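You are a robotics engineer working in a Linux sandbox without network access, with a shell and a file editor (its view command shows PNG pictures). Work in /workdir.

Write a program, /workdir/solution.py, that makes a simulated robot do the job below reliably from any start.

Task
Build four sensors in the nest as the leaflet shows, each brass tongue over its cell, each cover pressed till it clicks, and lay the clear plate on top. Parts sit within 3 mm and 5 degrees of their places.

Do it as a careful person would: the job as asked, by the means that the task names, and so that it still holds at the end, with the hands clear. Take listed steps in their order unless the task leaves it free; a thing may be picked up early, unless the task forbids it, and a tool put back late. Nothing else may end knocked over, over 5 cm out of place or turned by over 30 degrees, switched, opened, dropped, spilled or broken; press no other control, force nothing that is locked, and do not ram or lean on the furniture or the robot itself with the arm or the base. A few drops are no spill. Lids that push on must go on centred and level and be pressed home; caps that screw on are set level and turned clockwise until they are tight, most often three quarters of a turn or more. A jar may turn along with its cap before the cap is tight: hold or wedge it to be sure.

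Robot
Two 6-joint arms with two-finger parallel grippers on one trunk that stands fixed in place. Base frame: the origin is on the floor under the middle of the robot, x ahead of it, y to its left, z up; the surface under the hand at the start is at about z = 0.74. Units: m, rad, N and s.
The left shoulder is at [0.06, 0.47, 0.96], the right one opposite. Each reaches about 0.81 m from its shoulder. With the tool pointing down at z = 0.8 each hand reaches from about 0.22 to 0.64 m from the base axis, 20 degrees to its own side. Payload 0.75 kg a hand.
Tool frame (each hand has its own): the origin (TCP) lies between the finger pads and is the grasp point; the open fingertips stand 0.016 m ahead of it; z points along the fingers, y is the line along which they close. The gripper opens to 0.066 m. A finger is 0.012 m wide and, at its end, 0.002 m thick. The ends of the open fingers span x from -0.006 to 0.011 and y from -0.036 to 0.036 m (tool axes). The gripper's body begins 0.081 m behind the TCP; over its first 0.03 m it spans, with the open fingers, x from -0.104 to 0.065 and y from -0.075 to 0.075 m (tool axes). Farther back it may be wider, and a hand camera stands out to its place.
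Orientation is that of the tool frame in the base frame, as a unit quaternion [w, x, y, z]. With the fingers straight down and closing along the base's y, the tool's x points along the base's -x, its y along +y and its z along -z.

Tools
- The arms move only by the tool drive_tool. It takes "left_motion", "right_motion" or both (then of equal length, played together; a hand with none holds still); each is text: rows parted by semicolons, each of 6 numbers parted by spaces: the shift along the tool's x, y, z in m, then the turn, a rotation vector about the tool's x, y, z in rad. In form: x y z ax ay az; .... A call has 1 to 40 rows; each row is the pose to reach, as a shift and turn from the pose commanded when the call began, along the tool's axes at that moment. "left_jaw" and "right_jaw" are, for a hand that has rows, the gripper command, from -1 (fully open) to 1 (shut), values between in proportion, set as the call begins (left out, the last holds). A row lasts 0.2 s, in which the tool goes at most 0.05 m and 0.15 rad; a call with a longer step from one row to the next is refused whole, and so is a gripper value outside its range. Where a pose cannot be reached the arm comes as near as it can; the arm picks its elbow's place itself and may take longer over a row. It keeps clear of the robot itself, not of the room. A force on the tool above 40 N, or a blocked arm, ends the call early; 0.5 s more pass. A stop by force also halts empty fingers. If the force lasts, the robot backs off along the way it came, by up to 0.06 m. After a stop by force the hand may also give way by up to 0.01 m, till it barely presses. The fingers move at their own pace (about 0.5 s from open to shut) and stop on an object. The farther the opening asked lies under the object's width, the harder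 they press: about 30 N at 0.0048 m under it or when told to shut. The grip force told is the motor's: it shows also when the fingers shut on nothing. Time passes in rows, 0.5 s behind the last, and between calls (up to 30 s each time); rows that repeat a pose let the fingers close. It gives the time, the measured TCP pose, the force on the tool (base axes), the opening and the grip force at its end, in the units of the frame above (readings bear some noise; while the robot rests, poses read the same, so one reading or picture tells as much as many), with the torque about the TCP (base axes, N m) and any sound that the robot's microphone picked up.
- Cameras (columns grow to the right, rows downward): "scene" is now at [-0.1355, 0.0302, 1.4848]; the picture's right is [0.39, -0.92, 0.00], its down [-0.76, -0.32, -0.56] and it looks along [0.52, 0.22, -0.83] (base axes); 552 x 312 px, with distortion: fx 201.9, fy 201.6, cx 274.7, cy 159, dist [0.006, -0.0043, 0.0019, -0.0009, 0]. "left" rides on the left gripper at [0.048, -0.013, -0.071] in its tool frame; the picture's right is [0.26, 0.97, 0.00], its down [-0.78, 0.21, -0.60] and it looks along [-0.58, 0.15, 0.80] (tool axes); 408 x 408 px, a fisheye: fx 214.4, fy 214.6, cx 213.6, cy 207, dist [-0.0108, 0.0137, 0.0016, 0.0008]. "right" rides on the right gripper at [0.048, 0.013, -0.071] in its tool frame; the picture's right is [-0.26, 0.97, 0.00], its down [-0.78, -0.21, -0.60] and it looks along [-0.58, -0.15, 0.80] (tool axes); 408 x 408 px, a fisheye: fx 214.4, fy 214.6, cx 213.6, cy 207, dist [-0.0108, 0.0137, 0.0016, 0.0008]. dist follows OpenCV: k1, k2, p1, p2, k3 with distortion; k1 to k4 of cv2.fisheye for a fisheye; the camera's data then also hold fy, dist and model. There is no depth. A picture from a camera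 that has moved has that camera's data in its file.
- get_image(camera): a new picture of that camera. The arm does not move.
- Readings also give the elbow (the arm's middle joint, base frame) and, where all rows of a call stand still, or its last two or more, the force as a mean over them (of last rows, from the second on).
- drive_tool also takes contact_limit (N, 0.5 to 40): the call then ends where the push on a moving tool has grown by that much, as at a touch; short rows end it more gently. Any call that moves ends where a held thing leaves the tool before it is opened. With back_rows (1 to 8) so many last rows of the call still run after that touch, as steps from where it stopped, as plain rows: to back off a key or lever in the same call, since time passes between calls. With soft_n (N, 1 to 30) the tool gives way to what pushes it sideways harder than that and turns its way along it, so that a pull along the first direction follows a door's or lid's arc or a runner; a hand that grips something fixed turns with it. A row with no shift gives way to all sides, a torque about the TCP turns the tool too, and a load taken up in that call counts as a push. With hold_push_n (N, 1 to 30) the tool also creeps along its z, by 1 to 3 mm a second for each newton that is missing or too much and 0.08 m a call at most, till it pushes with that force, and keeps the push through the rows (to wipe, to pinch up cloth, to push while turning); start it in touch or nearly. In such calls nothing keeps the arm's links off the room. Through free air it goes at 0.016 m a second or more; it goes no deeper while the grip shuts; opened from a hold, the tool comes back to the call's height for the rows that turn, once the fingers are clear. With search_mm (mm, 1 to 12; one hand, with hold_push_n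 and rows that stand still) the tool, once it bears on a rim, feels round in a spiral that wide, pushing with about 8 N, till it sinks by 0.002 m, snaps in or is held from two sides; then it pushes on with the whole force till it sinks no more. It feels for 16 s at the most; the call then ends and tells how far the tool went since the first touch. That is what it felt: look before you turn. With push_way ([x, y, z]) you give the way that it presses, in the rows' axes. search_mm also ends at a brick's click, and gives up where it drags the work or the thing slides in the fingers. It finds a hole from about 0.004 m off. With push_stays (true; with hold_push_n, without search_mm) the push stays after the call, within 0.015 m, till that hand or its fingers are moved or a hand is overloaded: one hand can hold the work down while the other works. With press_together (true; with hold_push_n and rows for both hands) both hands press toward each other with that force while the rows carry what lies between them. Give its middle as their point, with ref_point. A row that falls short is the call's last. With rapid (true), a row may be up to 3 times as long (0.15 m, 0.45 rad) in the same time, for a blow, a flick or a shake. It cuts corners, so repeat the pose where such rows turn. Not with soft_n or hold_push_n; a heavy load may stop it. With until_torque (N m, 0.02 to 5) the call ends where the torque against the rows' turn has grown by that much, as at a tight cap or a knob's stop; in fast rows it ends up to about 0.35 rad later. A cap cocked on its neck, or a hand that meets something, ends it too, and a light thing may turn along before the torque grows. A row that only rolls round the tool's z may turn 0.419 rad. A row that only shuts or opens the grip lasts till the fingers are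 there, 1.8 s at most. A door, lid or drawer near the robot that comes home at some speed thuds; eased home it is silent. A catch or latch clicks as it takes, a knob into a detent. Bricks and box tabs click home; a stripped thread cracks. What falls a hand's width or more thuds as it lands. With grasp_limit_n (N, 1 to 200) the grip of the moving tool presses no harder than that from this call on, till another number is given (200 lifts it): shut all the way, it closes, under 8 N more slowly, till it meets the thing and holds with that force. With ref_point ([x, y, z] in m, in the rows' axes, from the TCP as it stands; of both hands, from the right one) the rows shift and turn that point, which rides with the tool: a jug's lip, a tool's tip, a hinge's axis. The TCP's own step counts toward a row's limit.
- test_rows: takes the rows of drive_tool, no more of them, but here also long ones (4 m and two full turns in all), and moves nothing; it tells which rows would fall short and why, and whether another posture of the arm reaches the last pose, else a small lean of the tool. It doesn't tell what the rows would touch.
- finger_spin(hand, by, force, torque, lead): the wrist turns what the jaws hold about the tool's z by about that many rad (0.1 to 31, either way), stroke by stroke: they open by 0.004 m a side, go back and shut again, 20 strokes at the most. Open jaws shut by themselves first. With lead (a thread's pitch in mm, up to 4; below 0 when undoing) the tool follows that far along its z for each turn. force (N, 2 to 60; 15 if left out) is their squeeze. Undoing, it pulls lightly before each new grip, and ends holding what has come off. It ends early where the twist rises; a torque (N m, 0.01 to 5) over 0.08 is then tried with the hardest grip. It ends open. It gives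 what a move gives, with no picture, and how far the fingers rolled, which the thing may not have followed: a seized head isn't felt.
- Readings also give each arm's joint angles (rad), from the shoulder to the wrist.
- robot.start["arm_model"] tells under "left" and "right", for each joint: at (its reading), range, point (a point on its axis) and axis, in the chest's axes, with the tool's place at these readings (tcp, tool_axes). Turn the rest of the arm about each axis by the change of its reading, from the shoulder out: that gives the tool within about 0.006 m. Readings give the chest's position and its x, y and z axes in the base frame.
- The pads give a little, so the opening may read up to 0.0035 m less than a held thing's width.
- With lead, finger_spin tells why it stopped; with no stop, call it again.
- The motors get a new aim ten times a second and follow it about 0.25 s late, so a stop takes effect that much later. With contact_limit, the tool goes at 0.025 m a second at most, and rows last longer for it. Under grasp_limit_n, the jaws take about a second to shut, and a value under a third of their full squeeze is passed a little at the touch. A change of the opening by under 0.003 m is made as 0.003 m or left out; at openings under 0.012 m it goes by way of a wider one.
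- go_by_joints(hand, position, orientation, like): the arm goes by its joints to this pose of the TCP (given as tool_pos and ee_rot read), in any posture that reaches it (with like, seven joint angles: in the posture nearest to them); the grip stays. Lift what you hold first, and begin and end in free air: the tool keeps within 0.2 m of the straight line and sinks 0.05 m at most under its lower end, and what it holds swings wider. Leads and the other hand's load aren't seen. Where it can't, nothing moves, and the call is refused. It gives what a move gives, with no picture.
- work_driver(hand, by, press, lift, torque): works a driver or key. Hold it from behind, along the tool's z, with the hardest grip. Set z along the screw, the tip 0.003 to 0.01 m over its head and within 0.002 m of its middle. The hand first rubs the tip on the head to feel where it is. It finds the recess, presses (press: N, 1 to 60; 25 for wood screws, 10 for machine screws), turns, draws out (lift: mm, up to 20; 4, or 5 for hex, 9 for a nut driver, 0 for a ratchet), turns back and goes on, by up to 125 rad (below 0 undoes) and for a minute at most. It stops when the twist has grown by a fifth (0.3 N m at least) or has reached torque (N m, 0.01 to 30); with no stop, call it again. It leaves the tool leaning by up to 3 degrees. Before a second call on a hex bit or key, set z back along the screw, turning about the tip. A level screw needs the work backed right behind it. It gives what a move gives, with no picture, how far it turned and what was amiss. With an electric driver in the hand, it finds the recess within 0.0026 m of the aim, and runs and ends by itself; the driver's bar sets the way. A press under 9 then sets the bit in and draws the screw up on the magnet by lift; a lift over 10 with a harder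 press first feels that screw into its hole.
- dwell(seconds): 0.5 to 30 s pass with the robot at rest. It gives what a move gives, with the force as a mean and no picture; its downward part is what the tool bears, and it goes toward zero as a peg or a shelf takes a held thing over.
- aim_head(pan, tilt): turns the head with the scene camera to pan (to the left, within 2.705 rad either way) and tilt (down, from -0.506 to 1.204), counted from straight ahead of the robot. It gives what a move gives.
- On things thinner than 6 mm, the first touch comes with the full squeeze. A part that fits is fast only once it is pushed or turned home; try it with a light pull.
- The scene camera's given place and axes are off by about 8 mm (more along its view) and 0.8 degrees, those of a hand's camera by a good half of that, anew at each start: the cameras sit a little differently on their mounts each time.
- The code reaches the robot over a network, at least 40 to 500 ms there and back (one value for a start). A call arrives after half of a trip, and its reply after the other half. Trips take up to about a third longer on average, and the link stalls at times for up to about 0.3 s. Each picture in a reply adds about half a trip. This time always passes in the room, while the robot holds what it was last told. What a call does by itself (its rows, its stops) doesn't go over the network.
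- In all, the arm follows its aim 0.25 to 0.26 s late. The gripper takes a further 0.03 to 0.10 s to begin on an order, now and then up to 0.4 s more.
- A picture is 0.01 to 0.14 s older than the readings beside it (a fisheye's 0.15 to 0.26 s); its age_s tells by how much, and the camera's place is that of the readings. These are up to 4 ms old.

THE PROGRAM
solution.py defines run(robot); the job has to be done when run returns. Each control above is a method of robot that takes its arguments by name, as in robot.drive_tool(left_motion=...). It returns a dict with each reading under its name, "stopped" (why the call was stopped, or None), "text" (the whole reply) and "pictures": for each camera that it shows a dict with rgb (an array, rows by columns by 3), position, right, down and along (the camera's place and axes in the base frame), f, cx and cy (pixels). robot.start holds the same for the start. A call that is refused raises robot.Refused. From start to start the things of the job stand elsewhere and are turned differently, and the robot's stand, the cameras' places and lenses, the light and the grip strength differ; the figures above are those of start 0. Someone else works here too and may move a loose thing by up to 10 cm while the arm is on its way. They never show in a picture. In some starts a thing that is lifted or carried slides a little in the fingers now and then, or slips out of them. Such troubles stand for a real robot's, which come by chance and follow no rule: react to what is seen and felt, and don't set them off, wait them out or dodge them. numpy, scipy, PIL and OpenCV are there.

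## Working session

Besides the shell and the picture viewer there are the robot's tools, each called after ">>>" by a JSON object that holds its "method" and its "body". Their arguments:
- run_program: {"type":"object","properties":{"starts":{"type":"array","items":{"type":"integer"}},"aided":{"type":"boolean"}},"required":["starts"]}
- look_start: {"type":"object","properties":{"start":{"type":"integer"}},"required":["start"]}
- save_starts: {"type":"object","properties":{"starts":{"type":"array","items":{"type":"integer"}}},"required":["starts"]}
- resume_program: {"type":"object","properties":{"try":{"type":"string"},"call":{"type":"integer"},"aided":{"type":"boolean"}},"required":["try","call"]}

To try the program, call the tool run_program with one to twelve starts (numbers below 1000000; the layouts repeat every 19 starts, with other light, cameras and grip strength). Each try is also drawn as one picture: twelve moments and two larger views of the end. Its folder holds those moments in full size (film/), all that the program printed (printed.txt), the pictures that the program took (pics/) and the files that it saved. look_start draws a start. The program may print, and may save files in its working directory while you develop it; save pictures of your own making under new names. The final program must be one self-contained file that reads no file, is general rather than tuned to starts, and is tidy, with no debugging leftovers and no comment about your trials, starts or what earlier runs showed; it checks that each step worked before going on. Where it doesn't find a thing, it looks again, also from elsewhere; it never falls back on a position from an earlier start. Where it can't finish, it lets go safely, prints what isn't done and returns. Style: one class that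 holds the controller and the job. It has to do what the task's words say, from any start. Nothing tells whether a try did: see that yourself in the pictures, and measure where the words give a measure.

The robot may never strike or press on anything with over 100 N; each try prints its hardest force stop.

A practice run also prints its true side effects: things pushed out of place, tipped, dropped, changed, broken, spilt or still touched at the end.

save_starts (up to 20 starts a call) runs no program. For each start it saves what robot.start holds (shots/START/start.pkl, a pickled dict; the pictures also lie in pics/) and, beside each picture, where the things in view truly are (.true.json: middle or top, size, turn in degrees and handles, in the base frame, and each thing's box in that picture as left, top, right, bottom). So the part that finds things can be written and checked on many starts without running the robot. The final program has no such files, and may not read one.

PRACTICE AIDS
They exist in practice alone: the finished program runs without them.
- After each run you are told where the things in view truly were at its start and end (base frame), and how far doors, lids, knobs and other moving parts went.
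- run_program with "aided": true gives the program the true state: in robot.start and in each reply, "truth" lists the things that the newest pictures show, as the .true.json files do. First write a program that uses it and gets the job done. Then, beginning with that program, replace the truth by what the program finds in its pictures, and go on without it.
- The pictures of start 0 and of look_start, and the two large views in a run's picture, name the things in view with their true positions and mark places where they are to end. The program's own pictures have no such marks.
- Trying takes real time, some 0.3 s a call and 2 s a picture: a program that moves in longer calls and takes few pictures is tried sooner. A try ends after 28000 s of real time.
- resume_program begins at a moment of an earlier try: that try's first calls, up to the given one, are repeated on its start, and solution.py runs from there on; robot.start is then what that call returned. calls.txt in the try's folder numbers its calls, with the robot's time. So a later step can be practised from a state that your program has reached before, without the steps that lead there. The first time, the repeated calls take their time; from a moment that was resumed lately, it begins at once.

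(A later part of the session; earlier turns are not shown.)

```bash
cd /workdir; cat src/e_plan.py
```

```text
# ---------------------------------------------------------------- grips, seats and clearances

WIDEST, OPEN_WIDE, OPEN_NARROW = 66 * MM, 10 * MM, 5 * MM
OPEN_GRIPPER = joined([GRIPPER_BODY, finger_shape(WIDEST)])
PARKED = dict(left=pose((0.33, 0.52, 0.95)) @ DOWN, right=pose((0.33, -0.52, 0.95)) @ DOWN)
MAT_THICKNESS, POST_RADIUS = 11 * MM, 11.5 * MM
TRUNK_FRONT, TRUNK_TOP = 0.162, 0.86
BODY_CORNERS = np.vstack([solid.corners - (0, 0, back) for solid in GRIPPER_BODY.solids for back in (0, 0.04)])

# Where each part sits (a shell in its pocket, the plate on the nest, the rest in the shell), how far
# over that place it meets its guides, how much play these leave, and its weight.
SEATS = dict(shell=Record(T=np.eye(4), entry=5 * MM, play=1.5 * MM, weight=0.3),
             cell=Record(T=pose((CELL_X * MM, 0, FLOOR * MM)), entry=3 * MM, play=1.0 * MM, weight=0.0),
             module=Record(T=pose((MODULE_X * MM, 0, FLOOR * MM)), entry=3 * MM, play=1.0 * MM, weight=0.0),
             cover=Record(T=pose((0, 0, 9.3 * MM)), entry=3 * MM, play=1.0 * MM, weight=0.1),
             plate=Record(T=pose((0, 0, 20.5 * MM)), entry=21.5 * MM, play=1.5 * MM, weight=2.5))
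COVER_HOME = pose((0, 0, 8 * MM))
ENDS = {kind: np.array([[-x, 0, 0], [x, 0, 0], [0, -y, 0], [0, y, 0]]) * MM
        for kind, (x, y) in dict(shell=(36, 17), cell=(12, 12), module=(11, 10), cover=(36, 17), plate=(103, 20)).items()}


def misplacement(kind, seat, T):
    """How far the ends and sides of a part lie from their places, along the axes of its guides."""
    miss = apply(inverse(seat) @ T, ENDS[kind]) - ENDS[kind]
    if kind == "cell":
        miss[:, :2] = apply(inverse(seat @ about(2, np.pi / 4)), T[:3, 3])[:2]
    return miss


def make_grips(width, turns, height, steepest=45, rough=False):
    """Tool poses in a part's axes: the pads' lowest point at this height, the tool leaning about the closing line."""
    grips = []
    for turn in turns:
        for lean in np.arange(-steepest, steepest + 1, 5) * DEG:
            corner = TIP + (4.8 * MM * np.clip(lean / 0.4, -1, 1), 0, 0)
            z = (height - min(2.5 * abs(lean), 1.3)) * MM + (4.8 * MM - abs(corner[0] - TIP[0])) * abs(np.sin(lean))
            T = flat(0, 0, z, turn * DEG) @ about(1, -lean) @ DOWN @ pose(-corner)
            cost = 3 * rough + ((lean + 0.15) / 0.5) ** 2 + (max(lean - 0.35, 0) / 0.15) ** 2
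            grips.append(Record(T=T, held=T, width=width * MM, rough=rough, cost=cost))
    return grips


def shifted(grip, x, y, cost):
    T = pose((x * MM, y * MM, 0)) @ grip.T
    return Record(T=T, held=T, width=grip.width, rough=grip.rough, cost=grip.cost + cost)


def beside_stem(grips, level):
    """These grips, shifted to either side until the fingers clear the shell's stem, which lies lower by level."""
    edges = np.vstack([np.linspace((x0, 0, 15.75), (x1, 0, -44), 80) for x0, x1 in ((-1.7, -23.3), (7.9, 19.8))]) * MM
    beside = []
    for grip in grips:
        x, _, z = (apply(grip.T, edges) / MM + level * UP).T
        for side in (-1, 1):
            shift = 3.5 + max((half - side * x[z < top]).max(initial=0) for half, top in ((8.9, 8), (6.75, 18.5)))
            if shift < 25:
                beside.append(shifted(grip, side * shift, 0, (shift / 25) ** 4))
    return beside


def askew(grips):
    """These grips at a slant to the long sides of a part, which turns square as the fingers shut."""
    slanted = []
    for grip, slant in product(grips, np.array([-32, -20, 20, 32]) * DEG):
        middle = apply(grip.T, TIP)
        if abs(middle[0]) + grip.width / 2 * np.tan(abs(slant)) < 32 * MM:
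            slanted.append(Record(T=pose(middle) @ about(2, slant) @ pose(-middle) @ grip.T, held=grip.T, rough=True,
                                  width=grip.width + 26 * MM * abs(slant), cost=grip.cost + 2.5 + 5 * slant ** 2))
    return slanted


GRIPS = dict(
    shell=beside_stem(make_grips(34, (0, 180), 3.4), 0),
    cell=make_grips(24.5, range(0, 360, 90), 2.0) + make_grips(24.5, np.arange(0, 360, 30)[np.arange(12) % 3 > 0], 2.0, rough=True),
    module=(make_grips(23, (0, 180), 2.0) + make_grips(34.7, (48.5, 131.5, 228.5, 311.5), 2.0, rough=True)
            + [shifted(grip, 0, y, 1) for grip in make_grips(26.5, (90, 270), 2.0, 10, rough=True) for y in (-10.5, 10.5)]),
    cover=beside_stem(make_grips(34, (0, 180), 4.5), LEDGE),
    plate=make_grips(30, range(0, 360, 15), 17, 55),
    pin=make_grips(8, range(0, 360, 15), 24))
GRIPS["shell"] += askew(GRIPS["shell"])
GRIPS["cover"] += askew([shifted(grip, x, 0, abs(x) / 30) for grip in make_grips(34, (0, 180), 3.5) for x in (-21, 0, 21)])


def approach_axes(T):
    """Axes for coming down on a grip: the second is its closing line, the third as near upright as can be."""
    level = unit(np.cross(T[:3, 1], UP))
    return np.c_[level, T[:3, 1], np.cross(level, T[:3, 1])]


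def backed_off(T, distance):
    return pose(approach_axes(T)[:, 2] * distance) @ T


def pressing_poses(arm, point):
    """Tool poses, with their costs, that put the shut fingers' end on a point and lean only in the arm's plane."""
    outward = np.arctan2(*(point - arm.shoulder)[1::-1])
    for lean in np.arange(0, 0.9, 0.05):
        for turn in (0, np.pi / 2, -np.pi / 2):
            corner = TIP + (4.8 * MM * min(lean / 0.1, 1) * np.cos(turn), 0, 0)
            yield flat(*point, outward) @ about(1, -lean) @ DOWN @ about(2, turn) @ pose(-corner), lean ** 2 + 0.2 * abs(turn)


def shoves(kind, T):
    """Pushes on a part's sides: the point pushed, the way out from it, the finger's way and where the part ends."""
    half = SHAPES[kind].solids[0].corners.max(0) * (1, 1, 0)
    gyration = (0.6 * norm(half)) ** 2
    for side, aside, slant, length in product(range(4), (-0.65, 0, 0.65), (-0.5, 0, 0.5), (0.022, 0.04)):
        facing, after = about(2, side * np.pi / 2), T
        point, way = apply(facing, (1, aside, 0)) * half, -length * (levelled(T) @ facing @ about(2, slant))[:3, 0]
        for _ in range(10):
            step = way @ after[:3, :3] * (0.1, 0.1, 0)
            slide = (gyration * step + point * (point @ step)) / (gyration + point @ point)
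            after = after @ pose(slide, np.cross(point, slide) / gyration)
        yield Record(point=apply(T, point), out=(levelled(T) @ facing)[:3, 0], way=way, after=after)


def look_alikes(kind, T):
    """The poses in which a part looks the same."""
    turns = dict(cell=range(0, 360, 15), cover=(0, 180), plate=(0, 180)).get(kind, (0,))
    return [T @ about(2, turn * DEG) for turn in turns]


def strain(arm, T):
    """The cost of working at these tool poses: high when rolled or near the arm's limits or the trunk."""
    within = reachable(arm, T, 2 * MM) & reachable(arm, pose(UP * 0.02) @ T, 1 * MM)
    q = joints_for(arm, T)
    cost = (np.maximum(stretch(arm, T) - 0.57, 0) / 0.022) ** 2 + (T[..., 2, 1] / 0.35) ** 2
    cost += (q[..., 3] / 1.3) ** 6 + (np.maximum(0.6 - q[..., 4], 0) / 0.15) ** 2 + (q[..., 5] / 3) ** 6
    corners = T[..., :3, :3] @ BODY_CORNERS.T + T[..., :3, 3:]
    off_trunk = (corners[..., 0, :] - TRUNK_FRONT + np.maximum(corners[..., 2, :] - TRUNK_TOP, 0)).min(-1)
    return np.where(within & (off_trunk > 0), cost + (np.maximum(0.035 - off_trunk, 0) / 0.008) ** 2, np.inf)


def assorted(ranked, count):
    """So many of a ranked list: the first ones, and ever fewer of the later ones."""
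    ranks = np.geomspace(count / 2, max(len(ranked), count) + count / 2 - 1, count) - count / 2
    return [ranked[k] for k in np.unique(np.maximum(np.round(ranks).astype(int), np.arange(count))) if k < len(ranked)]


def drawn_in(arm, T):
    """The pose, drawn toward the shoulder as far as the arm's reach demands."""
    inward = unit((arm.shoulder - T[:3, 3] + HAND * T[:3, 2]) * (1, 1, 0))
    for distance in np.arange(0, 0.2, 1 * MM):
        if reachable(arm, pose(inward * distance) @ T):
            return pose(inward * distance) @ T
    return T


def depth_gap(points, solids, most):
    """The least distance of the points from the solids, negative inside them, up to a bound."""
    for solid in solids:
        low, high = solid.corners.min(0) - most, solid.corners.max(0) + most
        near = points[((points > low) & (points < high)).all(1)]
        most = (near @ solid.planes[:, :3].T + solid.planes[:, 3]).max(1).min(initial=most)
    return most


def distance_between(mover, T, fixed, most=0.012):
    points, solids = apply(T, mover.at), moved_solids(mover.solids, T)
    low, high = points.min(0) - most, points.max(0) + most
    near = [s for s in fixed.solids if (s.corners.max(0) > low).all() and (s.corners.min(0) < high).all()]
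    inside = fixed.at[((fixed.at > low) & (fixed.at < high)).all(1)]
    return min(depth_gap(points, near, most), depth_gap(inside, solids, most))


def keeps_clear(T, gap, obstacles):
    """Whether the open gripper keeps clear of the obstacles at this pose and just above it."""
    return all(distance_between(finger_shape(round(gap, 3)), S, obstacles) > 0.5 * MM
               and distance_between(GRIPPER_BODY, S, obstacles) > 7 * MM for S in (T, backed_off(T, 5 * MM)))


@lru_cache
def shell_placings(pocket):
    """The tool poses, in the nest's axes, that can set a shell in a pocket beside the other three, and their costs."""
    full = joined([SHAPES["nest"]] + [moved(SHAPES["shell"], other) for other in POCKETS])
    placings = [(raised(POCKETS[pocket], 3 * MM) @ grip.T, grip) for grip in GRIPS["shell"] if not grip.rough]
    placings = [(T, grip.cost) for T, grip in placings if keeps_clear(T, grip.width + OPEN_NARROW, full)]
    return tuple(map(np.array, zip(*placings)))


def hardship(arms, nests, doubt):
    """For each pose of the nest, known to within a doubt, the cost of working in its least handy pocket."""
    nests = np.array([[pose((doubt, 0, 0)) @ T @ about(2, way * doubt * 10) for way in (-1, 1)] for T in nests])
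    costs = [np.min([strain(arm, nests[:, :, None] @ tools) + extra for arm in arms], (0, 3))
             for tools, extra in map(shell_placings, range(len(POCKETS)))]
    return np.minimum(np.max(costs, (0, 2)), 100)


def droop(arm, q):
    """How far each joint sags under its load, and by how much more it trails through friction."""
    lever = -jacobian(arm, q, (0, 0, -0.11))[2]
    sag = lever * (0, 0.043, 0.033, 0.2, 0.023, 0)
    if arm.held is not None:
        sag = sag - jacobian(arm, q, TIP)[2] * SEATS[arm.held.kind].weight / STIFFNESS
    return sag, np.array([0.0045, 0.0015, 0.006, 0.001, 0.0, 0.003]) + np.abs(lever) * (0, 0.022, 0, 0, 0, 0)


STIFFNESS = np.array([43, 265, 227, 15, 37, 15])


def within_reach(q):
    return np.clip(q, JOINT_LOW + (0, 0, 0.13, 0, 0, -0.05), JOINT_HIGH + 0.05)


def slide_spread(held, deviations):
    """The covariance of a held part's pose, from deviations along and about the tool's axes at the fingertips."""
    X = pose(-TIP) @ held
    A = np.kron(np.eye(2), X[:3, :3].T)
    A[:3, 3:] = X[:3, :3].T @ np.cross(np.eye(3), X[:3, 3]).T
    return A @ np.diag(np.square(deviations)) @ A.T
```

```bash
cd /workdir; sed -n 1,340p src/g_job.py
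```

```text
    # ------------------------------------------------------------ knowing where things are

    def assembly(self):
        """The nest with all that sits in it, in its own axes."""
        pieces = [SHAPES["nest"]]
        for sensor in self.sensors:
            for kind in sensor:
                if kind in ("shell", "cover") or kind != "plate" and "cover" not in sensor:
                    pieces.append(moved(SHAPES[kind], sensor[kind] if kind == "shell" else sensor["shell"] @ sensor[kind]))
        return joined(pieces)

    def seat(self, kind, pocket):
        """The pose that a part has when it is home."""
        if kind == "plate":
            return self.nest.T @ SEATS[kind].T
        return self.nest.T @ (POCKETS[pocket] if kind == "shell" else self.sensors[pocket]["shell"] @ SEATS[kind].T)

    def obstacles(self, but=None):
        return joined([moved(self.assembly(), self.nest.T)]
                      + [moved(SHAPES[part.kind], part.T) for part in self.loose if part is not but])

    def open_ground(self):
        """The map's cells on and round the mat that no known thing covers."""
        near = (map_distance(self.mat) < 0.1) & (np.abs(MAP[..., 0] - self.far_edge + 0.19) < 0.195)
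        return near & (map_distance(map_outline(self.obstacles().solids)) > 4 * MM)

    def count(self, kind):
        """How many parts of a kind have no known place."""
        known = sum(kind in sensor for sensor in self.sensors) + sum(part.kind == kind for part in self.loose)
        return KINDS[kind].count - known

    def ground(self, points):
        """The height of the table, the mat or a cell's post under these points."""
        cells = map_cell(points)
        return self.mat_height - MAT_THICKNESS * ~self.mat[cells] + KINDS["cell"].rest * self.posts[cells]

    def vacate(self, part):
        """Notes that the mat under a part will be bare, but for the posts, once the part is gone."""
        self.taken &= map_distance(map_outline(moved_solids(SHAPES[part.kind].solids, part.T))) > 12 * MM
        self.taken |= self.posts

    def note_loose(self, kind, T):
        self.loose.append(Record(kind=kind, T=T, moves=0, misfit=False))
        if kind == "cell" and T[2, 3] > self.mat_height + 4 * MM and not self.attempts:
            self.posts |= norm(MAP - T[:2, 3]) < POST_RADIUS

    def on_nest(self, part):
        """Whether a loose part lies on the nest or leans against it."""
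        return (np.abs(apply(inverse(self.nest.T), apply(part.T, ENDS[part.kind]))[:, :2]) < NEST_HALF).all(1).any()

    def forget(self, part):
        self.loose = [other for other in self.loose if other is not part]

    def fits_on_ground(self, views, kind):
        """Fits of a part of this kind wherever the colours of the open ground hint at one."""
        traits, fits = KINDS[kind], []
        from_edge = map_distance(self.mat) + map_distance(~self.mat)
        for place in blobs(views, kind, self.mat_height, self.open_ground()):
            fits.append(identify(views, kind, place, self.mat_height, LEVEL))
            may_lean = self.attempts or fits[-1].score < traits.sure or from_edge[map_cell(place)] < traits.blob[2] * MM
            if may_lean and len(fits) < 20:
                fits.append(identify(views, kind, place, self.mat_height, TILTS))
                fits[-1].score -= 0.03
        return fits

    def fits_on_nest(self, views, kind, point, radius):
        """Fits of a part of this kind that may have fallen on or against the nest near a point."""
        traits, ground = KINDS[kind], self.nest.T[2, 3] + 8 * MM - KINDS[kind].rest
        near = map_distance(map_outline(moved(self.assembly(), self.nest.T).solids)) < 0.02
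        places = ring(point[:2] + grid(*[(radius, 1.8 * traits.reach)] * 2), ground + traits.blob[0] * MM)
        places = sorted(places[near[map_cell(places)]], key=lambda place: norm(place - point))
        return [identify(views, kind, place, ground, tilts) for tilts, most in ((LEVEL, None), (TILTS, 12)) for place in places[:most]]

    def is_new(self, kind, T):
        """Whether a part at this pose is none of the known ones and has room beside the nest and all in it."""
        seated = [self.seat(kind, pocket) for pocket, sensor in enumerate(self.sensors) if kind in sensor]
        seated += [self.seat("shell", pocket) for pocket in range(len(POCKETS)) if kind == "cover"]
        assembly = moved(self.assembly(), self.nest.T)
        return (all(norm(T[:3, 3] - seat[:3, 3]) > 5 * MM for seat in seated)
                and all(norm(T[:3, 3] - part.T[:3, 3]) > 0.018 for part in self.loose if part.kind == kind)
                and any(distance_between(SHAPES[kind], pose(nudge) @ T, assembly) > -1 * MM for nudge in NUDGES))

    def adopt(self, kind, fits):
        """Takes the best new fits for the missing parts of a kind; gives the best of those that leave doubt."""
        for found in sorted(fits, key=lambda result: -result.score):
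            if self.count(kind) and found.score > 0.5 * KINDS[kind].least and self.is_new(kind, found.T):
                if found.score < KINDS[kind].least:
                    return found
                self.note_loose(kind, found.T)
        return None

    def take_stock(self, views):
        """Maps the mat, finds the parts on it and notes the places that need a closer look."""
        shares = colour_map(views, self.mat_height)
        if self.mat is None:
            self.mat = mat_outline(shares)
            self.far_edge = MAP[self.mat][:, 0].max() + 0.015
        self.taken = cv2.morphologyEx((shares[..., MAT] < 0.5).astype(np.uint8), cv2.MORPH_OPEN, np.ones((2, 2), np.uint8)) > 0
        for kind in KINDS:
            if self.count(kind) and (doubtful := self.adopt(kind, self.fits_on_ground(views, kind))):
                self.missing.append((kind, doubtful.T[:3, 3]))

    def tries_at(self, point):
        return [attempt for attempt in self.attempts if norm((attempt.place - point)[:2]) < 0.012]

    def seek(self, kind, point):
        """Looks from all round for a part that may lie near a point."""
        if self.count(kind):
            point = np.r_[point[:2], self.mat_height]
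            views = list(self.look_at(self.nearest_arm(point), point, ALL_ROUND))
            self.adopt(kind, self.fits_on_ground(views, kind) + self.fits_on_nest(views, kind, point, 0.05))

    def seek_missing(self):
        while self.missing:
            kind, point = self.missing.pop()
            if len(self.tries_at(point)) % 4 == 3 and self.surveys < MOST_SURVEYS - 2:
                self.seek_everywhere()
            self.seek(kind, point)

    def seek_everywhere(self):
        """Surveys the whole bench anew, and then the nest."""
        if self.surveys >= MOST_SURVEYS:
            raise CannotFinish("a part can't be found or can't be brought to its place")
        views = [view for arm in self.arms for view in self.survey(arm)]
        self.surveys += 1
        self.missing += [(part.kind, part.T[:3, 3]) for part in self.loose if self.on_nest(part) and not part.misfit]
        self.loose = [part for part in self.loose if part.misfit]
        self.take_stock(views)
        if lacking := [kind for kind in KINDS if self.count(kind)]:
            middle = self.nest.T[:3, 3]
            views += self.look_at(self.nearest_arm(middle), middle, ALL_ROUND)
            for kind in lacking:
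                self.adopt(kind, self.fits_on_nest(views, kind, middle, 0.14))

    def seek_nest(self):
        """Finds the nest again after it was moved."""
        shape, point = self.assembly(), self.nest.T[:3, 3]
        turns = [levelled(self.nest.T) @ about(2, yaw * DEG) for yaw in range(-40, 41, 4)]
        shifts, cov = grid((0.12, 6 * MM), (0.12, 6 * MM), (0, 1)), spread(0.01, 3 * MM, 0.01, 0.05)
        for view in self.look_at(self.nearest_arm(point), point, ALL_ROUND):
            others = self.held_solids(view)
            found = best_of(fit([view], shape, T, cov, (10, 8, 6, 4, 3, 2, 2), others=others)
                            for T in search(view, shape, turns, shifts, 3.0, 8, others))
            if found.score > NEST_SURE:
                self.nest.T, self.nest_lost = found.T, False
                return
        raise CannotFinish("the nest was not found again")

    def relocate(self, views, part, radius):
        """Fits a loose part near where it was last seen: level, as it lay and, in doubt, leaning any way."""
        traits, shape, others = KINDS[part.kind], SHAPES[part.kind], self.obstacles(but=part).solids
        shifts = grid((radius, 2 * MM), (radius, 2 * MM), (2 * MM, 2 * MM))
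        turns = [about(2, turn) for turn in ((0,) if part.kind == "cell" else (-0.06, 0, 0.06))]

        def fits(poses, tilt, bonus):
            for T in search(views[-1], shape, [start @ turn for start in poses for turn in turns], shifts, others=others):
                expected = poses[0] if len(poses) == 1 else T
                found = fit(views, shape, T, spread(radius, 3 * MM, tilt, 0.1), (5, 4, 3, 2, 2), expected, others, 0.5 * MM)
                found.merit = judged(found, views, part.kind, 0.6).score + bonus
                yield found

        tried, top = list(fits([part.T], 0.12, 0)), pose(UP * shape.solids[0].corners[:, 2].max())
        for z in [part.T[2, 3]] + [self.mat_height, self.mat_height - MAT_THICKNESS] * (slope_of(part.T) > 0.09).item():
            tried += fits([flat(*part.T[:2, 3], z, yaw_of(part.T))], 0.008, 0.12 if part.kind == "cell" else 0.04)
        if best_of(tried).score < 1.3 * traits.sure:
            tried += fits([levelled(part.T @ top) @ tilt @ inverse(top) for tilt in TILTS], 0.15, -0.03)
        found = max(tried, key=lambda result: result.merit)
        if found.score < traits.sure * max(0.85 - 0.1 * len(self.tries_at(part.T[:3, 3])), 0.5):
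            self.lose(part, part.T[:3, 3], f"a {part.kind} is not where it was")
        part.T = found.T
        return found

    def lose(self, part, point, why):
        self.forget(part)
        self.missing.append((part.kind, point))
        raise Mishap(why)

    def track_nest(self, view, radius):
        """Measures the nest's pose anew, as this arm in this posture finds it."""
        shape, others = self.assembly(), self.held_solids(view)
        cov = spread(radius, radius / 2, radius * 2, radius * 3)
        starts = search(view, shape, [self.nest.T], grid((radius, radius / 4), (radius, radius / 4), (0, 1)), 2.0, 2, others)
        found = best_of(fit([view], shape, T, cov, (7, 5, 3, 2, 2), self.nest.T, others) for T in starts)
        if found.score < NEST_SURE * 0.8:
            self.nest_lost = True
            raise Mishap("the nest is not where it was")
        self.nest.T = found.T
        return found

    def track_shell(self, view, pocket, doubt):
        """Measures how a shell sits within the play of its pocket."""
        sensor, around = self.sensors[pocket], self.obstacles().solids
        T = self.nest.T @ sensor["shell"]
        others = around + self.held_solids(view)
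        found = fit([view], SHAPES["shell"], T, spread(doubt, 0.2 * MM, 0.002, doubt * 20), (3, 2, 2), others=others)
        if found.score > 0.25:
            within = inverse(self.nest.T) @ found.T
            sensor["shell"] = flat(*within[:2, 3], 0, yaw_of(within))
        return found

    @staticmethod
    def held_solids(view):
        held = view.arm.held
        if held is None or held.kind == "plate":
            return []
        return moved_solids(SHAPES[held.kind].solids, view.T @ inverse(view.arm.mount) @ held.grip)

    def holds(self, arm):
        """Whether the fingers stand as far apart as the held part should keep them."""
        return abs(self.gap(arm) - arm.held.width + 1.5 * MM) < (0.42 * arm.held.width if arm.held.rough else 3.5 * MM)

    def track_held(self, view):
        """Measures how the part sits in the fingers; it may have slid since the last look."""
        arm, part = view.arm, view.arm.held
        tool, shape = view.T @ inverse(arm.mount), SHAPES[part.kind]
        swivel = 0.1 if part.rough else 0.02 if part.kind == "plate" else 0.008
        roll, pitch, swing = dict(module=(0.08, 0.05, 0.3), cell=(0.03, 0.015, 0)).get(part.kind, (0.02, 0.05, 0.3))
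        cov = slide_spread(part.grip, (1.5 * MM, 0.3 * MM, 1.5 * MM, max(roll, swivel), pitch, swivel))
        between = Record(**{**vars(view), "free": view.between, "blurred": {}})
        fingers = moved_solids(finger_shape(round(view.gap + 1.3 * MM, 3)).solids, tool)
        found = fit([between], shape, tool @ part.grip, cov, (5, 4, 3, 2, 2), others=fingers)
        pitched = [tool @ pose(TIP) @ about(1, angle) @ pose(-TIP) @ part.grip for angle in grid((swing, 0.06))[:, 0]]
        slides = grid((9 * MM, 1.5 * MM), (0, 1), (6 * MM, 2 * MM)) @ tool[:3, :3].T
        slid = best_of(fit([between], shape, T, cov, (4, 3, 2, 2), others=fingers)
                       for T in search(between, shape, pitched, slides, 1.0, others=fingers))
        found = slid if slid.score > found.score + 0.05 else found
        if found.score < 0.18 or not self.holds(arm):
            raise Mishap(f"the {part.kind} does not sit well in the fingers")
        part.grip = inverse(tool) @ found.T
        return found

    # ------------------------------------------------------------ planning

    def has_room(self, T, gap, obstacles):
        """Whether the open gripper keeps clear of the bench, the leaflet and the obstacles."""
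        points, body = apply(T, finger_shape(round(gap, 3)).at), apply(T, GRIPPER_BODY.at)
        if (points[:, 2] - self.ground(points)).min() < -3 * MM or (body[:, 2] - self.ground(body)).min() < 10 * MM:
            return False
        return (body[:, 0] - 0.4 * (body[:, 2] - self.mat_height)).max() < self.far_edge and keeps_clear(T, gap, obstacles)

    def options(self, kind, T, rough):
        """All grips of a part at this pose that an arm can reach, the easiest first."""
        grips = [grip for grip in GRIPS[kind] if rough or not grip.rough]
        tools = T @ np.array([grip.T for grip in grips])
        found = [Record(arm=arm, grip=grip, T=tool, cost=cost) for arm in self.arms
                 for grip, tool, cost in zip(grips, tools, strain(arm, tools)) if cost < np.inf]
        return sorted(found, key=lambda option: option.cost + option.grip.cost)

    def roomy(self, options, kind, T, but, opening):
        """Those of these grips on a part that leave the gripper room."""
        obstacles = joined([self.obstacles(but), moved(SHAPES[kind], T)])
        return (option for option in options if self.has_room(option.T, option.grip.width + opening, obstacles))

    def wariness(self, part, arm, T):
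        """The cost of taking a part in a way that has been tried on it at this place before."""
        return sum(0.3 + 0.9 * (attempt.arm is arm and norm(change(attempt.T, T)[3:]) < 0.15)
                   for attempt in self.tries_at(part.T[:3, 3]))

    def plan_direct(self, part, pocket, endings, opening):
        """The easiest way to take a part with a grip that also serves at its seat."""
        plans = []
        for end in endings:
            sources = np.array(look_alikes(part.kind, part.T))
            for source, cost in zip(sources, strain(end.arm, sources @ end.grip.T) + end.cost + end.grip.cost):
                if cost < np.inf:
                    T = source @ end.grip.T
                    plans.append(Record(part=part, pocket=pocket, arm=end.arm, grip=end.grip, source=source, T=T, relay=None,
                                        opening=opening, cost=cost + self.wariness(part, end.arm, T)))
        return list(islice(self.roomy(sorted(plans, key=lambda plan: plan.cost), part.kind, part.T, part, opening), 1))

    def free_places(self, kind):
        """The poses in which a part could be laid on the mat, and how far each keeps from other things."""
        shape = SHAPES[kind]
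        room = map_distance(self.taken | ~self.mat | map_outline(self.obstacles().solids))
        spots = MAP[::5, ::5][room[::5, ::5] > 0.016]
        poses = np.array([flat(x, y, self.mat_height, yaw * DEG) for x, y in spots for yaw in range(0, 360, 20)]).reshape(-1, 4, 4)
        outline = np.c_[shape.at, np.ones(len(shape.at))][::max(1, len(shape.at) // 80)]
        margin = room[map_cell((poses @ outline.T).transpose(0, 2, 1))].min(1)
        return poses[margin > 7 * MM], margin[margin > 7 * MM]

    def plan_relay(self, part, pocket, endings, opening):
        """A way to lay a part down on the mat where a grip that serves at its seat can take it."""
        starts = assorted(list(self.roomy(self.options(part.kind, part.T, True), part.kind, part.T, part, opening)), 24)
        poses, margin = self.free_places(part.kind)
        if not (starts and len(poses)):
            return []
        lay = np.array([strain(s.arm, poses @ s.grip.held) + s.cost + s.grip.cost + self.wariness(part, s.arm, s.T) for s in starts])
        turns = look_alikes(part.kind, np.eye(4))[::3 if part.kind == "cell" else 1]
        takes = [(end, turn) for end in assorted(endings, 48 // len(turns)) for turn in turns]
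        take = np.array([strain(end.arm, poses @ turn @ end.grip.T) + end.cost + end.grip.cost for end, turn in takes])
        total = lay.min(0) + take.min(0) + 0.02 / margin
        for k in np.argsort(total)[:60]:
            start, (end, turn), T = starts[lay[:, k].argmin()], takes[take[:, k].argmin()], poses[k]
            both = [Record(T=T @ start.grip.held, grip=start.grip), Record(T=T @ turn @ end.grip.T, grip=end.grip)]
            if total[k] < np.inf and len(list(self.roomy(both, part.kind, T, part, OPEN_WIDE + 6 * MM))) == 2:
                return [Record(part=part, pocket=pocket, arm=start.arm, grip=start.grip, source=part.T, T=start.T,
                               relay=T, opening=opening, cost=total[k] + RELAY_COST + 2 * part.moves)]
        return []

    def plan(self, kind, pockets):
        """The easiest move that brings a loose part of this kind to one of these pockets, or toward it."""
        parts, endings = [part for part in self.loose if part.kind == kind], {}
        parts = [part for part in parts if self.on_nest(part)] or parts
        for pocket in pockets:
            T = raised(self.seat(kind, pocket), min(SEATS[kind].entry * 0.6, 3 * MM))
            on_seat = next((part for part in parts if norm(part.T[:3, 3] - T[:3, 3]) < 0.04), None)
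            endings[pocket] = list(self.roomy(self.options(kind, T, False), kind, T, on_seat, OPEN_NARROW))
        tasks = [(part, pocket, endings[pocket]) for pocket in pockets for part in parts if endings[pocket]]
        for opening in (OPEN_WIDE, OPEN_NARROW):
            plans = [plan for task in tasks for plan in self.plan_direct(*task, opening)]
            for task in tasks:
                if all(plan.cost > RELAY_COST + 3 and plan.relay is None for plan in plans):
                    plans += self.plan_relay(*task, opening)
            if plans:
                return min(plans, key=lambda plan: plan.cost)
        return None

    def shoving_pose(self, part, push):
        """An arm and a pose from which its shut fingers can make this push, or None."""
        others, everything = self.obstacles(but=part), self.obstacles()
        for distance in np.arange(8, 21, 4) * MM:
            start = push.point + distance * push.out
            start[2] = max(self.ground(start), self.ground(start + push.way)) + 3 * MM
            way = push.way - (distance - 8 * MM) * push.out
            ways = sorted(((strain(arm, np.array([T, pose(way) @ T])).max() + cost, arm, T) for arm in self.arms
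                           for T, cost in pressing_poses(arm, start)), key=lambda option: option[0])
            for cost, arm, T in ways[:12]:
                if (cost < 4 and start[0] < self.far_edge + 5 * MM and self.has_room(pose(-3 * MM * push.out) @ T, 0.0, everything)
                        and self.has_room(pose(way) @ T, 0.0, others)):
                    return Record(part=part, arm=arm, T=T, way=way, after=push.after)
        return None

    def plan_shove(self, part):
        """The push that best brings a part which no grip can take to where one can, or None."""
        self.vacate(part)
        room = map_distance(self.taken & self.mat | map_outline(self.obstacles(but=part).solids))
        rated = []
        for push in shoves(part.kind, part.T):
            outline = apply(push.after, SHAPES[part.kind].at)
            if room[map_cell(outline)].min() > 4 * MM and outline[:, 0].max() < self.far_edge:
```

```bash
cd /workdir; sed -n 340,670p src/g_job.py
```

```text
            if room[map_cell(outline)].min() > 4 * MM and outline[:, 0].max() < self.far_edge:
                grips = self.roomy(self.options(part.kind, push.after, True)[:40], part.kind, push.after, part, OPEN_WIDE)
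                afar = min(norm(push.after[:3, 3] - arm.shoulder) for arm in self.arms)
                rated.append((50 * afar - len(list(islice(grips, 8))) + 8 * self.ground(outline).std() / MAT_THICKNESS, push))
        rated.sort(key=lambda pair: pair[0])
        return next(filter(None, (self.shoving_pose(part, push) for _, push in rated)), None)

    # ------------------------------------------------------------ handling parts

    def close_on(self, arm, T, width):
        """Comes down on a grip and shuts the fingers; where a finger meets the ground, they close in first."""
        self.home_in(arm, backed_off(T, 8 * MM), PADS, (1.0,))
        if not self.home_in(arm, T, PADS, (0.7, 0.5, 0.5, 0.5)):
            self.set_gap(arm, width + 2 * MM)
            if norm(self.tool(arm)[:3, 3] - T[:3, 3]) > 6 * MM:
                self.glide(arm, backed_off(T, 0.02), gap=width + OPEN_WIDE)
                raise Mishap("the fingers were held up")
        self.set_gap(arm, 0.0)

    def pull_nest(self):
        """Draws the nest a little nearer, by one pin, if a pocket is hard to reach; tells whether it did."""
        now = hardship(self.arms, [self.nest.T], 2 * MM)[0]
        if now < HANDY or self.pulls >= MOST_PULLS:
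            return False
        if self.nest_home is None or norm(self.nest.T[:3, 3] - self.nest_home[:3, 3]) > 0.06:
            self.nest_home = self.nest.T
        shifts = grid((0.04, 4 * MM), (0.06, 6 * MM), (0, 1)) - (0.04, 0, 0)
        goals = [pose(shift) @ self.nest_home for shift in shifts]
        costs = hardship(self.arms, goals, 8 * MM) + 5 * norm(shifts) + 20 * (norm(shifts) > LEEWAY)
        goal = goals[costs.argmin()]
        if costs.min() > now:
            return False
        self.pulls += 1
        pins = np.array([[-PIN_X, 0, 0], [PIN_X, 0, 0]])
        ways = (apply(goal, pins) - apply(self.nest.T, pins)) * (1, 1, 0)
        pin, way = max(zip(pins, ways), key=lambda pair: norm(pair[1]))
        options = self.options("pin", self.nest.T @ pose(pin), False)
        options = [o for o in options if strain(o.arm, pose(way) @ o.T) < 2 and self.has_room(o.T, 0.03, self.obstacles())]
        if not options:
            return False
        arm, grip = options[0].arm, options[0].grip
        self.travel(arm, self.aloft(arm, options[0].T), 0.03)
        self.track_nest(self.look(arm), 8 * MM)
        T, self.nest_lost = self.nest.T @ pose(pin) @ grip.T, True
        self.glide(arm, backed_off(T, 14 * MM))
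        self.close_on(arm, T, grip.width)
        lead = np.zeros(3)
        for _ in range(6):
            self.glide(arm, drawn_in(arm, pose(way + lead) @ T), 3 * MM)
            short = (T[:3, 3] + way - self.tool(arm)[:3, 3]) * (1, 1, 0)
            if norm(short) < 4 * MM or norm(lead) > 0.04:
                break
            lead += 0.8 * short
        self.glide(arm, self.tool(arm))
        self.set_gap(arm, 0.03)
        self.lift(arm, 0.035, 8 * MM)
        self.seek_nest()
        return True

    def shove(self, kind):
        """Pushes a part of this kind that lies where no grip can take it; tells whether it did."""
        stuck = [part for part in self.loose if part.kind == kind
                 and not any(self.roomy(self.options(kind, part.T, True), kind, part.T, part, OPEN_NARROW))]
        plan = next(filter(None, map(self.plan_shove, stuck)), None) if self.shoves < MOST_SHOVES else None
        if plan is None:
            return False
        arm, part, before = plan.arm, plan.part, plan.part.T
        self.shoves += 1
        self.travel(arm, self.aloft(arm, plan.T), WIDEST)
        self.relocate([self.look(arm)], part, 16 * MM)
        T = drawn_in(arm, pose(part.T[:3, 3] - before[:3, 3]) @ plan.T)
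        self.set_gap(arm, 0.0)
        self.glide(arm, raised(T, 18 * MM))
        self.home_in(arm, T, TIP[None], (1.0, 0.7, 0.5))
        self.glide(arm, drawn_in(arm, pose(plan.way) @ tool_pose(arm, arm.goal)), 3 * MM)
        self.glide(arm, drawn_in(arm, pose(UP * 0.025 - 0.2 * plan.way) @ tool_pose(arm, arm.goal)))
        self.forget(part)
        self.seek(kind, plan.after[:3, 3])
        return True

    def pick(self, plan):
        """Takes a loose part as planned."""
        arm, part, grip = plan.arm, plan.part, plan.grip
        part.T = plan.source
        self.attempts.append(Record(arm=arm, T=plan.T, place=part.T[:3, 3]))
        self.travel(arm, drawn_in(arm, backed_off(plan.T, 0.02) @ pose((0, 0, -0.035))), grip.width + plan.opening)
        views = [self.look(arm)]
        self.relocate(views, part, 16 * MM)
        if strain(arm, part.T @ grip.T) == np.inf or norm(change(plan.source, part.T) * (1, 1, 1, 0.05, 0.05, 0.05)) > 8 * MM:
            raise Mishap(f"the {part.kind} needs another grip")
        self.glide(arm, backed_off(part.T @ grip.T, 14 * MM))
        views.append(self.look(arm))
        self.relocate(views, part, 4 * MM)
        self.close_on(arm, part.T @ grip.T, grip.width)
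        slip = change(grip.T, inverse(part.T) @ self.tool(arm)) * (1, 0, 1, 0, 1, 0)
        held = grip.held if self.gap(arm) < 0.83 * grip.width else grip.T
        part.grip, part.rough, part.width, arm.held = inverse(changed(held, slip)), grip.rough, grip.width, part
        self.forget(part)
        if not self.holds(arm):
            self.release(arm)
            self.lose(part, part.T[:3, 3], f"the grip on a {part.kind} missed")
        self.vacate(part)
        part.moves, part.misfit, self.snapped = part.moves + 1, False, False
        self.lift(arm, 0.02, 6 * MM)
        if not self.holds(arm):
            raise Mishap(f"the {part.kind} slipped")

    def release(self, arm):
        """Opens the fingers as far as there is room and draws them clear."""
        part, arm.held = arm.held, None
        part.T = self.tool(arm) @ part.grip
        roomy = self.has_room(raised(self.tool(arm), 2.5 * MM), part.width + OPEN_WIDE + 3 * MM, self.obstacles())
        self.loose.append(part)
        self.set_gap(arm, part.width + (OPEN_WIDE if roomy else OPEN_NARROW))
        self.lift(arm, 16 * MM)
        self.glide(arm, drawn_in(arm, raised(self.tool(arm), 8 * MM) @ pose((0, 0, -0.015))), gap=WIDEST)

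    def lay_down(self, arm, T):
        """Lays the held part on the mat."""
        part = arm.held
        self.travel(arm, drawn_in(arm, raised(T @ inverse(part.grip), 0.02)))
        with suppress(Mishap):
            self.track_held(self.look(arm))
        self.glide(arm, drawn_in(arm, raised(T @ inverse(part.grip), -2.5 * MM)), step=4 * MM)
        self.release(arm)
        part.T = flat(*part.T[:2, 3], self.mat_height, yaw_of(part.T))

    def put_aside(self, arm):
        """Lays the held part on the nearest free place on the mat, or else back where it was."""
        part = arm.held
        poses, margin = self.free_places(part.kind)
        tools, obstacles = poses @ inverse(part.grip), self.obstacles()
        cost = strain(arm, tools) + 0.02 / margin + 5 * norm(tools[:, :3, 3] - self.nest.T[:3, 3])
        self.lay_down(arm, next((poses[k] for k in np.argsort(cost)[:100] if cost[k] < np.inf
                                 and self.has_room(raised(tools[k], 3 * MM), part.width + 2 * OPEN_WIDE, obstacles)), part.T))

    def sight_seat(self, arm, pocket, radius):
        """Measures the held part and its seat in one picture; gives the seat's pose."""
        view, part = self.look(arm), arm.held
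        self.track_held(view)
        self.track_nest(view, radius)
        if part.kind not in ("shell", "plate"):
            self.track_shell(view, pocket, 0.3 * MM)
        seat = self.seat(part.kind, pocket)
        if not reachable(arm, raised(seat @ inverse(part.grip), SEATS[part.kind].entry)):
            raise Mishap(f"the {part.kind}'s seat is out of this grip's reach")
        return seat

    def insert(self, arm, pocket):
        """Lowers the held part into its seat; when it lands on a guide, it is lifted and tried again."""
        part, fits = arm.held, SEATS[arm.held.kind]
        self.travel(arm, self.aloft(arm, self.seat(part.kind, pocket) @ inverse(part.grip)))
        seat = self.sight_seat(arm, pocket, 8 * MM)
        self.glide(arm, drawn_in(arm, raised(seat @ inverse(part.grip), fits.entry + 10 * MM)))
        seat = self.sight_seat(arm, pocket, 3 * MM)
        for attempt in range(MOST_LANDINGS):
            goal, ends = seat @ inverse(part.grip), apply(part.grip, ENDS[part.kind])
            if attempt or norm(change(tool_pose(arm, arm.goal), goal)[3:5]) > 0.025:
                self.glide(arm, drawn_in(arm, raised(goal, fits.entry + 9 * MM)))
            perch = self.perch(arm, goal)
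            if self.home_in(arm, raised(goal, max(fits.entry + 2.5 * MM, perch + 1.5 * MM)), ends):
                self.land(arm, raised(goal, max(perch - 2 * MM, 0)), ends)
                seat = self.sight_seat(arm, pocket, 2 * MM)
                miss = misplacement(part.kind, seat, self.tool(arm) @ part.grip)
                if self.may_let_go(part.kind, miss, perch, attempt):
                    if part.kind == "plate":
                        self.lift(arm, -miss[:, 2].min() - 0.5 * MM, 2 * MM)
                    return
            elif attempt >= 2:
                break
            self.lift(arm, 11 * MM)
        self.missing += [(kind, seat[:3, 3]) for kind in KINDS if self.count(kind) > (kind == part.kind)]
        raise Mishap(f"the {part.kind} does not go in")

    def perch(self, arm, T):
        """How far above a tool pose the fingers may come to rest on the nest or on what sits in it."""
        fingers, around = finger_shape(round(arm.held.width, 3)), moved(self.assembly(), self.nest.T)
        heights = np.arange(0, 6 * MM, 0.5 * MM)
        return next((h for h in heights if distance_between(fingers, raised(T, h), around) > 0.6 * MM), heights[-1])

    def may_let_go(self, kind, miss, perch, attempt):
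        """Whether a part that misses its seat by so much is between its guides or will drop between them."""
        fits, high = SEATS[kind], miss[:, 2].mean()
        if kind == "plate":
            return miss[:, 2].max() < fits.entry - 4 * MM
        allowed = 0.7 + 0.03 * attempt + 0.6 * max(1 - high / (0.55 * fits.entry), 0)
        return high < max(1.3 * fits.entry, perch + 1.5 * MM) + 0.15 * MM * attempt and np.abs(miss[:, :2]).max() < allowed * fits.play

    def measure_laid(self, views, part, pocket):
        """Fits a part that lies in or near its seat; gives how high and how far aside it lies, against the limits."""
        kind, fits, before = part.kind, SEATS[part.kind], self.nest.T
        self.track_nest(views[-1], 4 * MM)
        for view in views[:-1]:
            view.T = self.nest.T @ inverse(before) @ view.T
        seat, shape, others = self.seat(kind, pocket), SHAPES[kind], self.obstacles(but=part).solids
        cov, starts = spread(3 * MM, 3 * MM, 0.1, 0.1), [seat @ tilt for tilt in SLIGHT_TILTS]
        found = fit(views, shape, seat, cov, (4, 3, 2, 2), others=others, slack=0.2 * MM)
        other = best_of(fit(views, shape, T, cov, (4, 3, 2, 2), others=others, slack=0.2 * MM)
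                        for T in search(views[-1], shape, starts, grid(*[(9 * MM, 1.5 * MM)] * 2, (3 * MM, 3 * MM)), 1.0, others=others))
        found = other if other.score > found.score + 0.03 else found
        part.T, miss = found.T, misplacement(kind, seat, found.T)
        found.excess = max(miss[:, 2].max() / min(0.6 * fits.entry, 3.5 * MM), np.abs(miss[:, :2]).max() / (fits.play + 1.1 * MM))
        found.seen = found.score > KINDS[kind].sure * 0.55
        return found

    def confirm(self, arm, part, pocket, views):
        """Checks that a part sits in its seat, from more sides if one picture leaves doubt."""
        more = self.look_at(arm, self.seat(part.kind, pocket)[:3, 3], CLOSE_VIEWS)
        while True:
            found = self.measure_laid(views, part, pocket) if views else Record(seen=False)
            beyond_doubt = found.seen and found.excess < 0.85 and len(views) > (part.kind in ("cell", "module"))
            if beyond_doubt or (view := next(more, None)) is None:
                break
            views.append(view)
        if not found.seen:
            self.lose(part, self.seat(part.kind, pocket)[:3, 3], f"the {part.kind} is not in its seat")
        if found.excess > 1 or part.kind == "cover" and not self.press_cover(pocket, part):
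            part.misfit = True
            raise Mishap(f"the {part.kind} does not sit right")
        self.forget(part)
        if part.kind == "shell":
            within = inverse(self.nest.T) @ part.T
            self.sensors[pocket]["shell"] = flat(*within[:2, 3], 0, yaw_of(within))
            self.track_shell(views[-1], pocket, 1 * MM)
        else:
            self.sensors[pocket][part.kind] = COVER_HOME if part.kind == "cover" else SEATS[part.kind].T

    def press_cover(self, pocket, part):
        """Presses the middle of a cover with the shut fingers, ever harder, until it clicks."""
        for _ in range(2):
            if self.snapped:
                break
            top, obstacles = apply(self.seat("cover", pocket), UP * 12 * MM), self.obstacles(but=part)
            ways = sorted(((strain(arm, T) + cost + 0.5 * arm.parked, arm, T) for arm in self.arms
                           for T, cost in pressing_poses(arm, top)), key=lambda way: way[0])
            _, arm, T = next((way for way in ways if way[0] < np.inf and self.has_room(way[2], 0.0, obstacles)), ways[0])
            self.travel(arm, drawn_in(arm, raised(T, 0.025)), 0.0)
            before = self.nest.T
            self.track_nest(self.look(arm), 4 * MM)
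            T = self.nest.T @ inverse(before) @ T
            self.glide(arm, raised(T, 10 * MM))
            self.home_in(arm, raised(T, 4 * MM), PADS, (1.0, 0.6))
            self.lift(arm, -5 * MM)
            rest, give = joints_for(arm, arm.command), -jacobian(arm, self.joints(arm), TIP)[2] / STIFFNESS
            for force in PRESSES:
                if not self.snapped:
                    self.send(arm, [within_reach(rest + give * force)] * 3)
            self.send(arm, [rest] * 2)
            self.lift(arm, 0.03, 8 * MM)
        return self.snapped

    # ------------------------------------------------------------ the job

    def steps_left(self):
        """The leaflet's steps that are still to do, each as a kind of part and the pockets that lack it."""
        steps = [(kind, [pocket for pocket in pockets if kind not in self.sensors[pocket]]) for kind, pockets in STEPS]
        return [(kind, lacking) for kind, lacking in steps if lacking]

    def install(self, kind, pockets):
        """Brings one part of this kind home in one of these pockets, or a stage nearer."""
        for part in self.loose:
            for pocket in pockets:
                seat = self.seat(kind, pocket)
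                if part.kind == kind and not part.misfit and norm(part.T[:3, 3] - seat[:3, 3]) < 6 * MM:
                    return self.confirm(self.nearest_arm(seat[:3, 3]), part, pocket, [])
        if kind != "plate" and self.pull_nest():
            return None
        plan = self.plan(kind, pockets)
        if plan is None:
            return self.shove(kind) or self.seek_everywhere()
        self.pick(plan)
        if plan.relay is not None:
            if plan.part.moves > MOST_MOVES:
                raise CannotFinish(f"no grip brings the {kind} to its place")
            return self.lay_down(plan.arm, plan.relay)
        self.insert(plan.arm, plan.pocket)
        self.release(plan.arm)
        return self.confirm(plan.arm, plan.part, plan.pocket, [self.look(plan.arm)])

    def free_hands(self):
        """Brings both arms under control again and empties them."""
        for arm in self.arms:
            if arm.adrift:
                self.regain(arm)
            if arm.held is not None and self.gap(arm) < 0.5 * arm.held.width:
                self.missing.append((arm.held.kind, self.tool(arm)[:3, 3]))
                arm.held = None
        if self.nest_lost:
            self.seek_nest()
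        for arm in self.arms:
            if arm.held is not None:
                self.put_aside(arm)

    def work(self):
        for _ in range(MOST_SETBACKS):
            try:
                while steps := self.steps_left():
                    self.free_hands()
                    self.seek_missing()
                    self.install(*steps[0])
                return
            except (Mishap, ValueError, self.robot.Refused) as mishap:
                print(f"Setback: {mishap}.")
        raise CannotFinish("too much went wrong")

    def withdraw(self):
        """Lays down what is held and takes both hands clear of the work."""
        self.nest_lost = False
        for _ in range(3):
            with suppress(Mishap, self.robot.Refused):
                self.free_hands()
                for arm in self.arms:
                    if not arm.parked:
                        self.park(arm)
                return

    def run(self):
        try:
            self.take_stock(self.get_bearings())
            self.work()
        except (CannotFinish, Mishap, self.robot.Refused) as reason:
            print(f"Stopping: {reason}.")
        self.withdraw()
        left = [f"{kind} in pocket {pocket + 1}" if kind != "plate" else kind for kind, pockets in self.steps_left() for pocket in pockets]
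        print("Not done: " + ", ".join(left) + "." if left else "Four sensors are built and the plate lies on top.")


def run(robot):
    SensorBuilder(robot).run()
```

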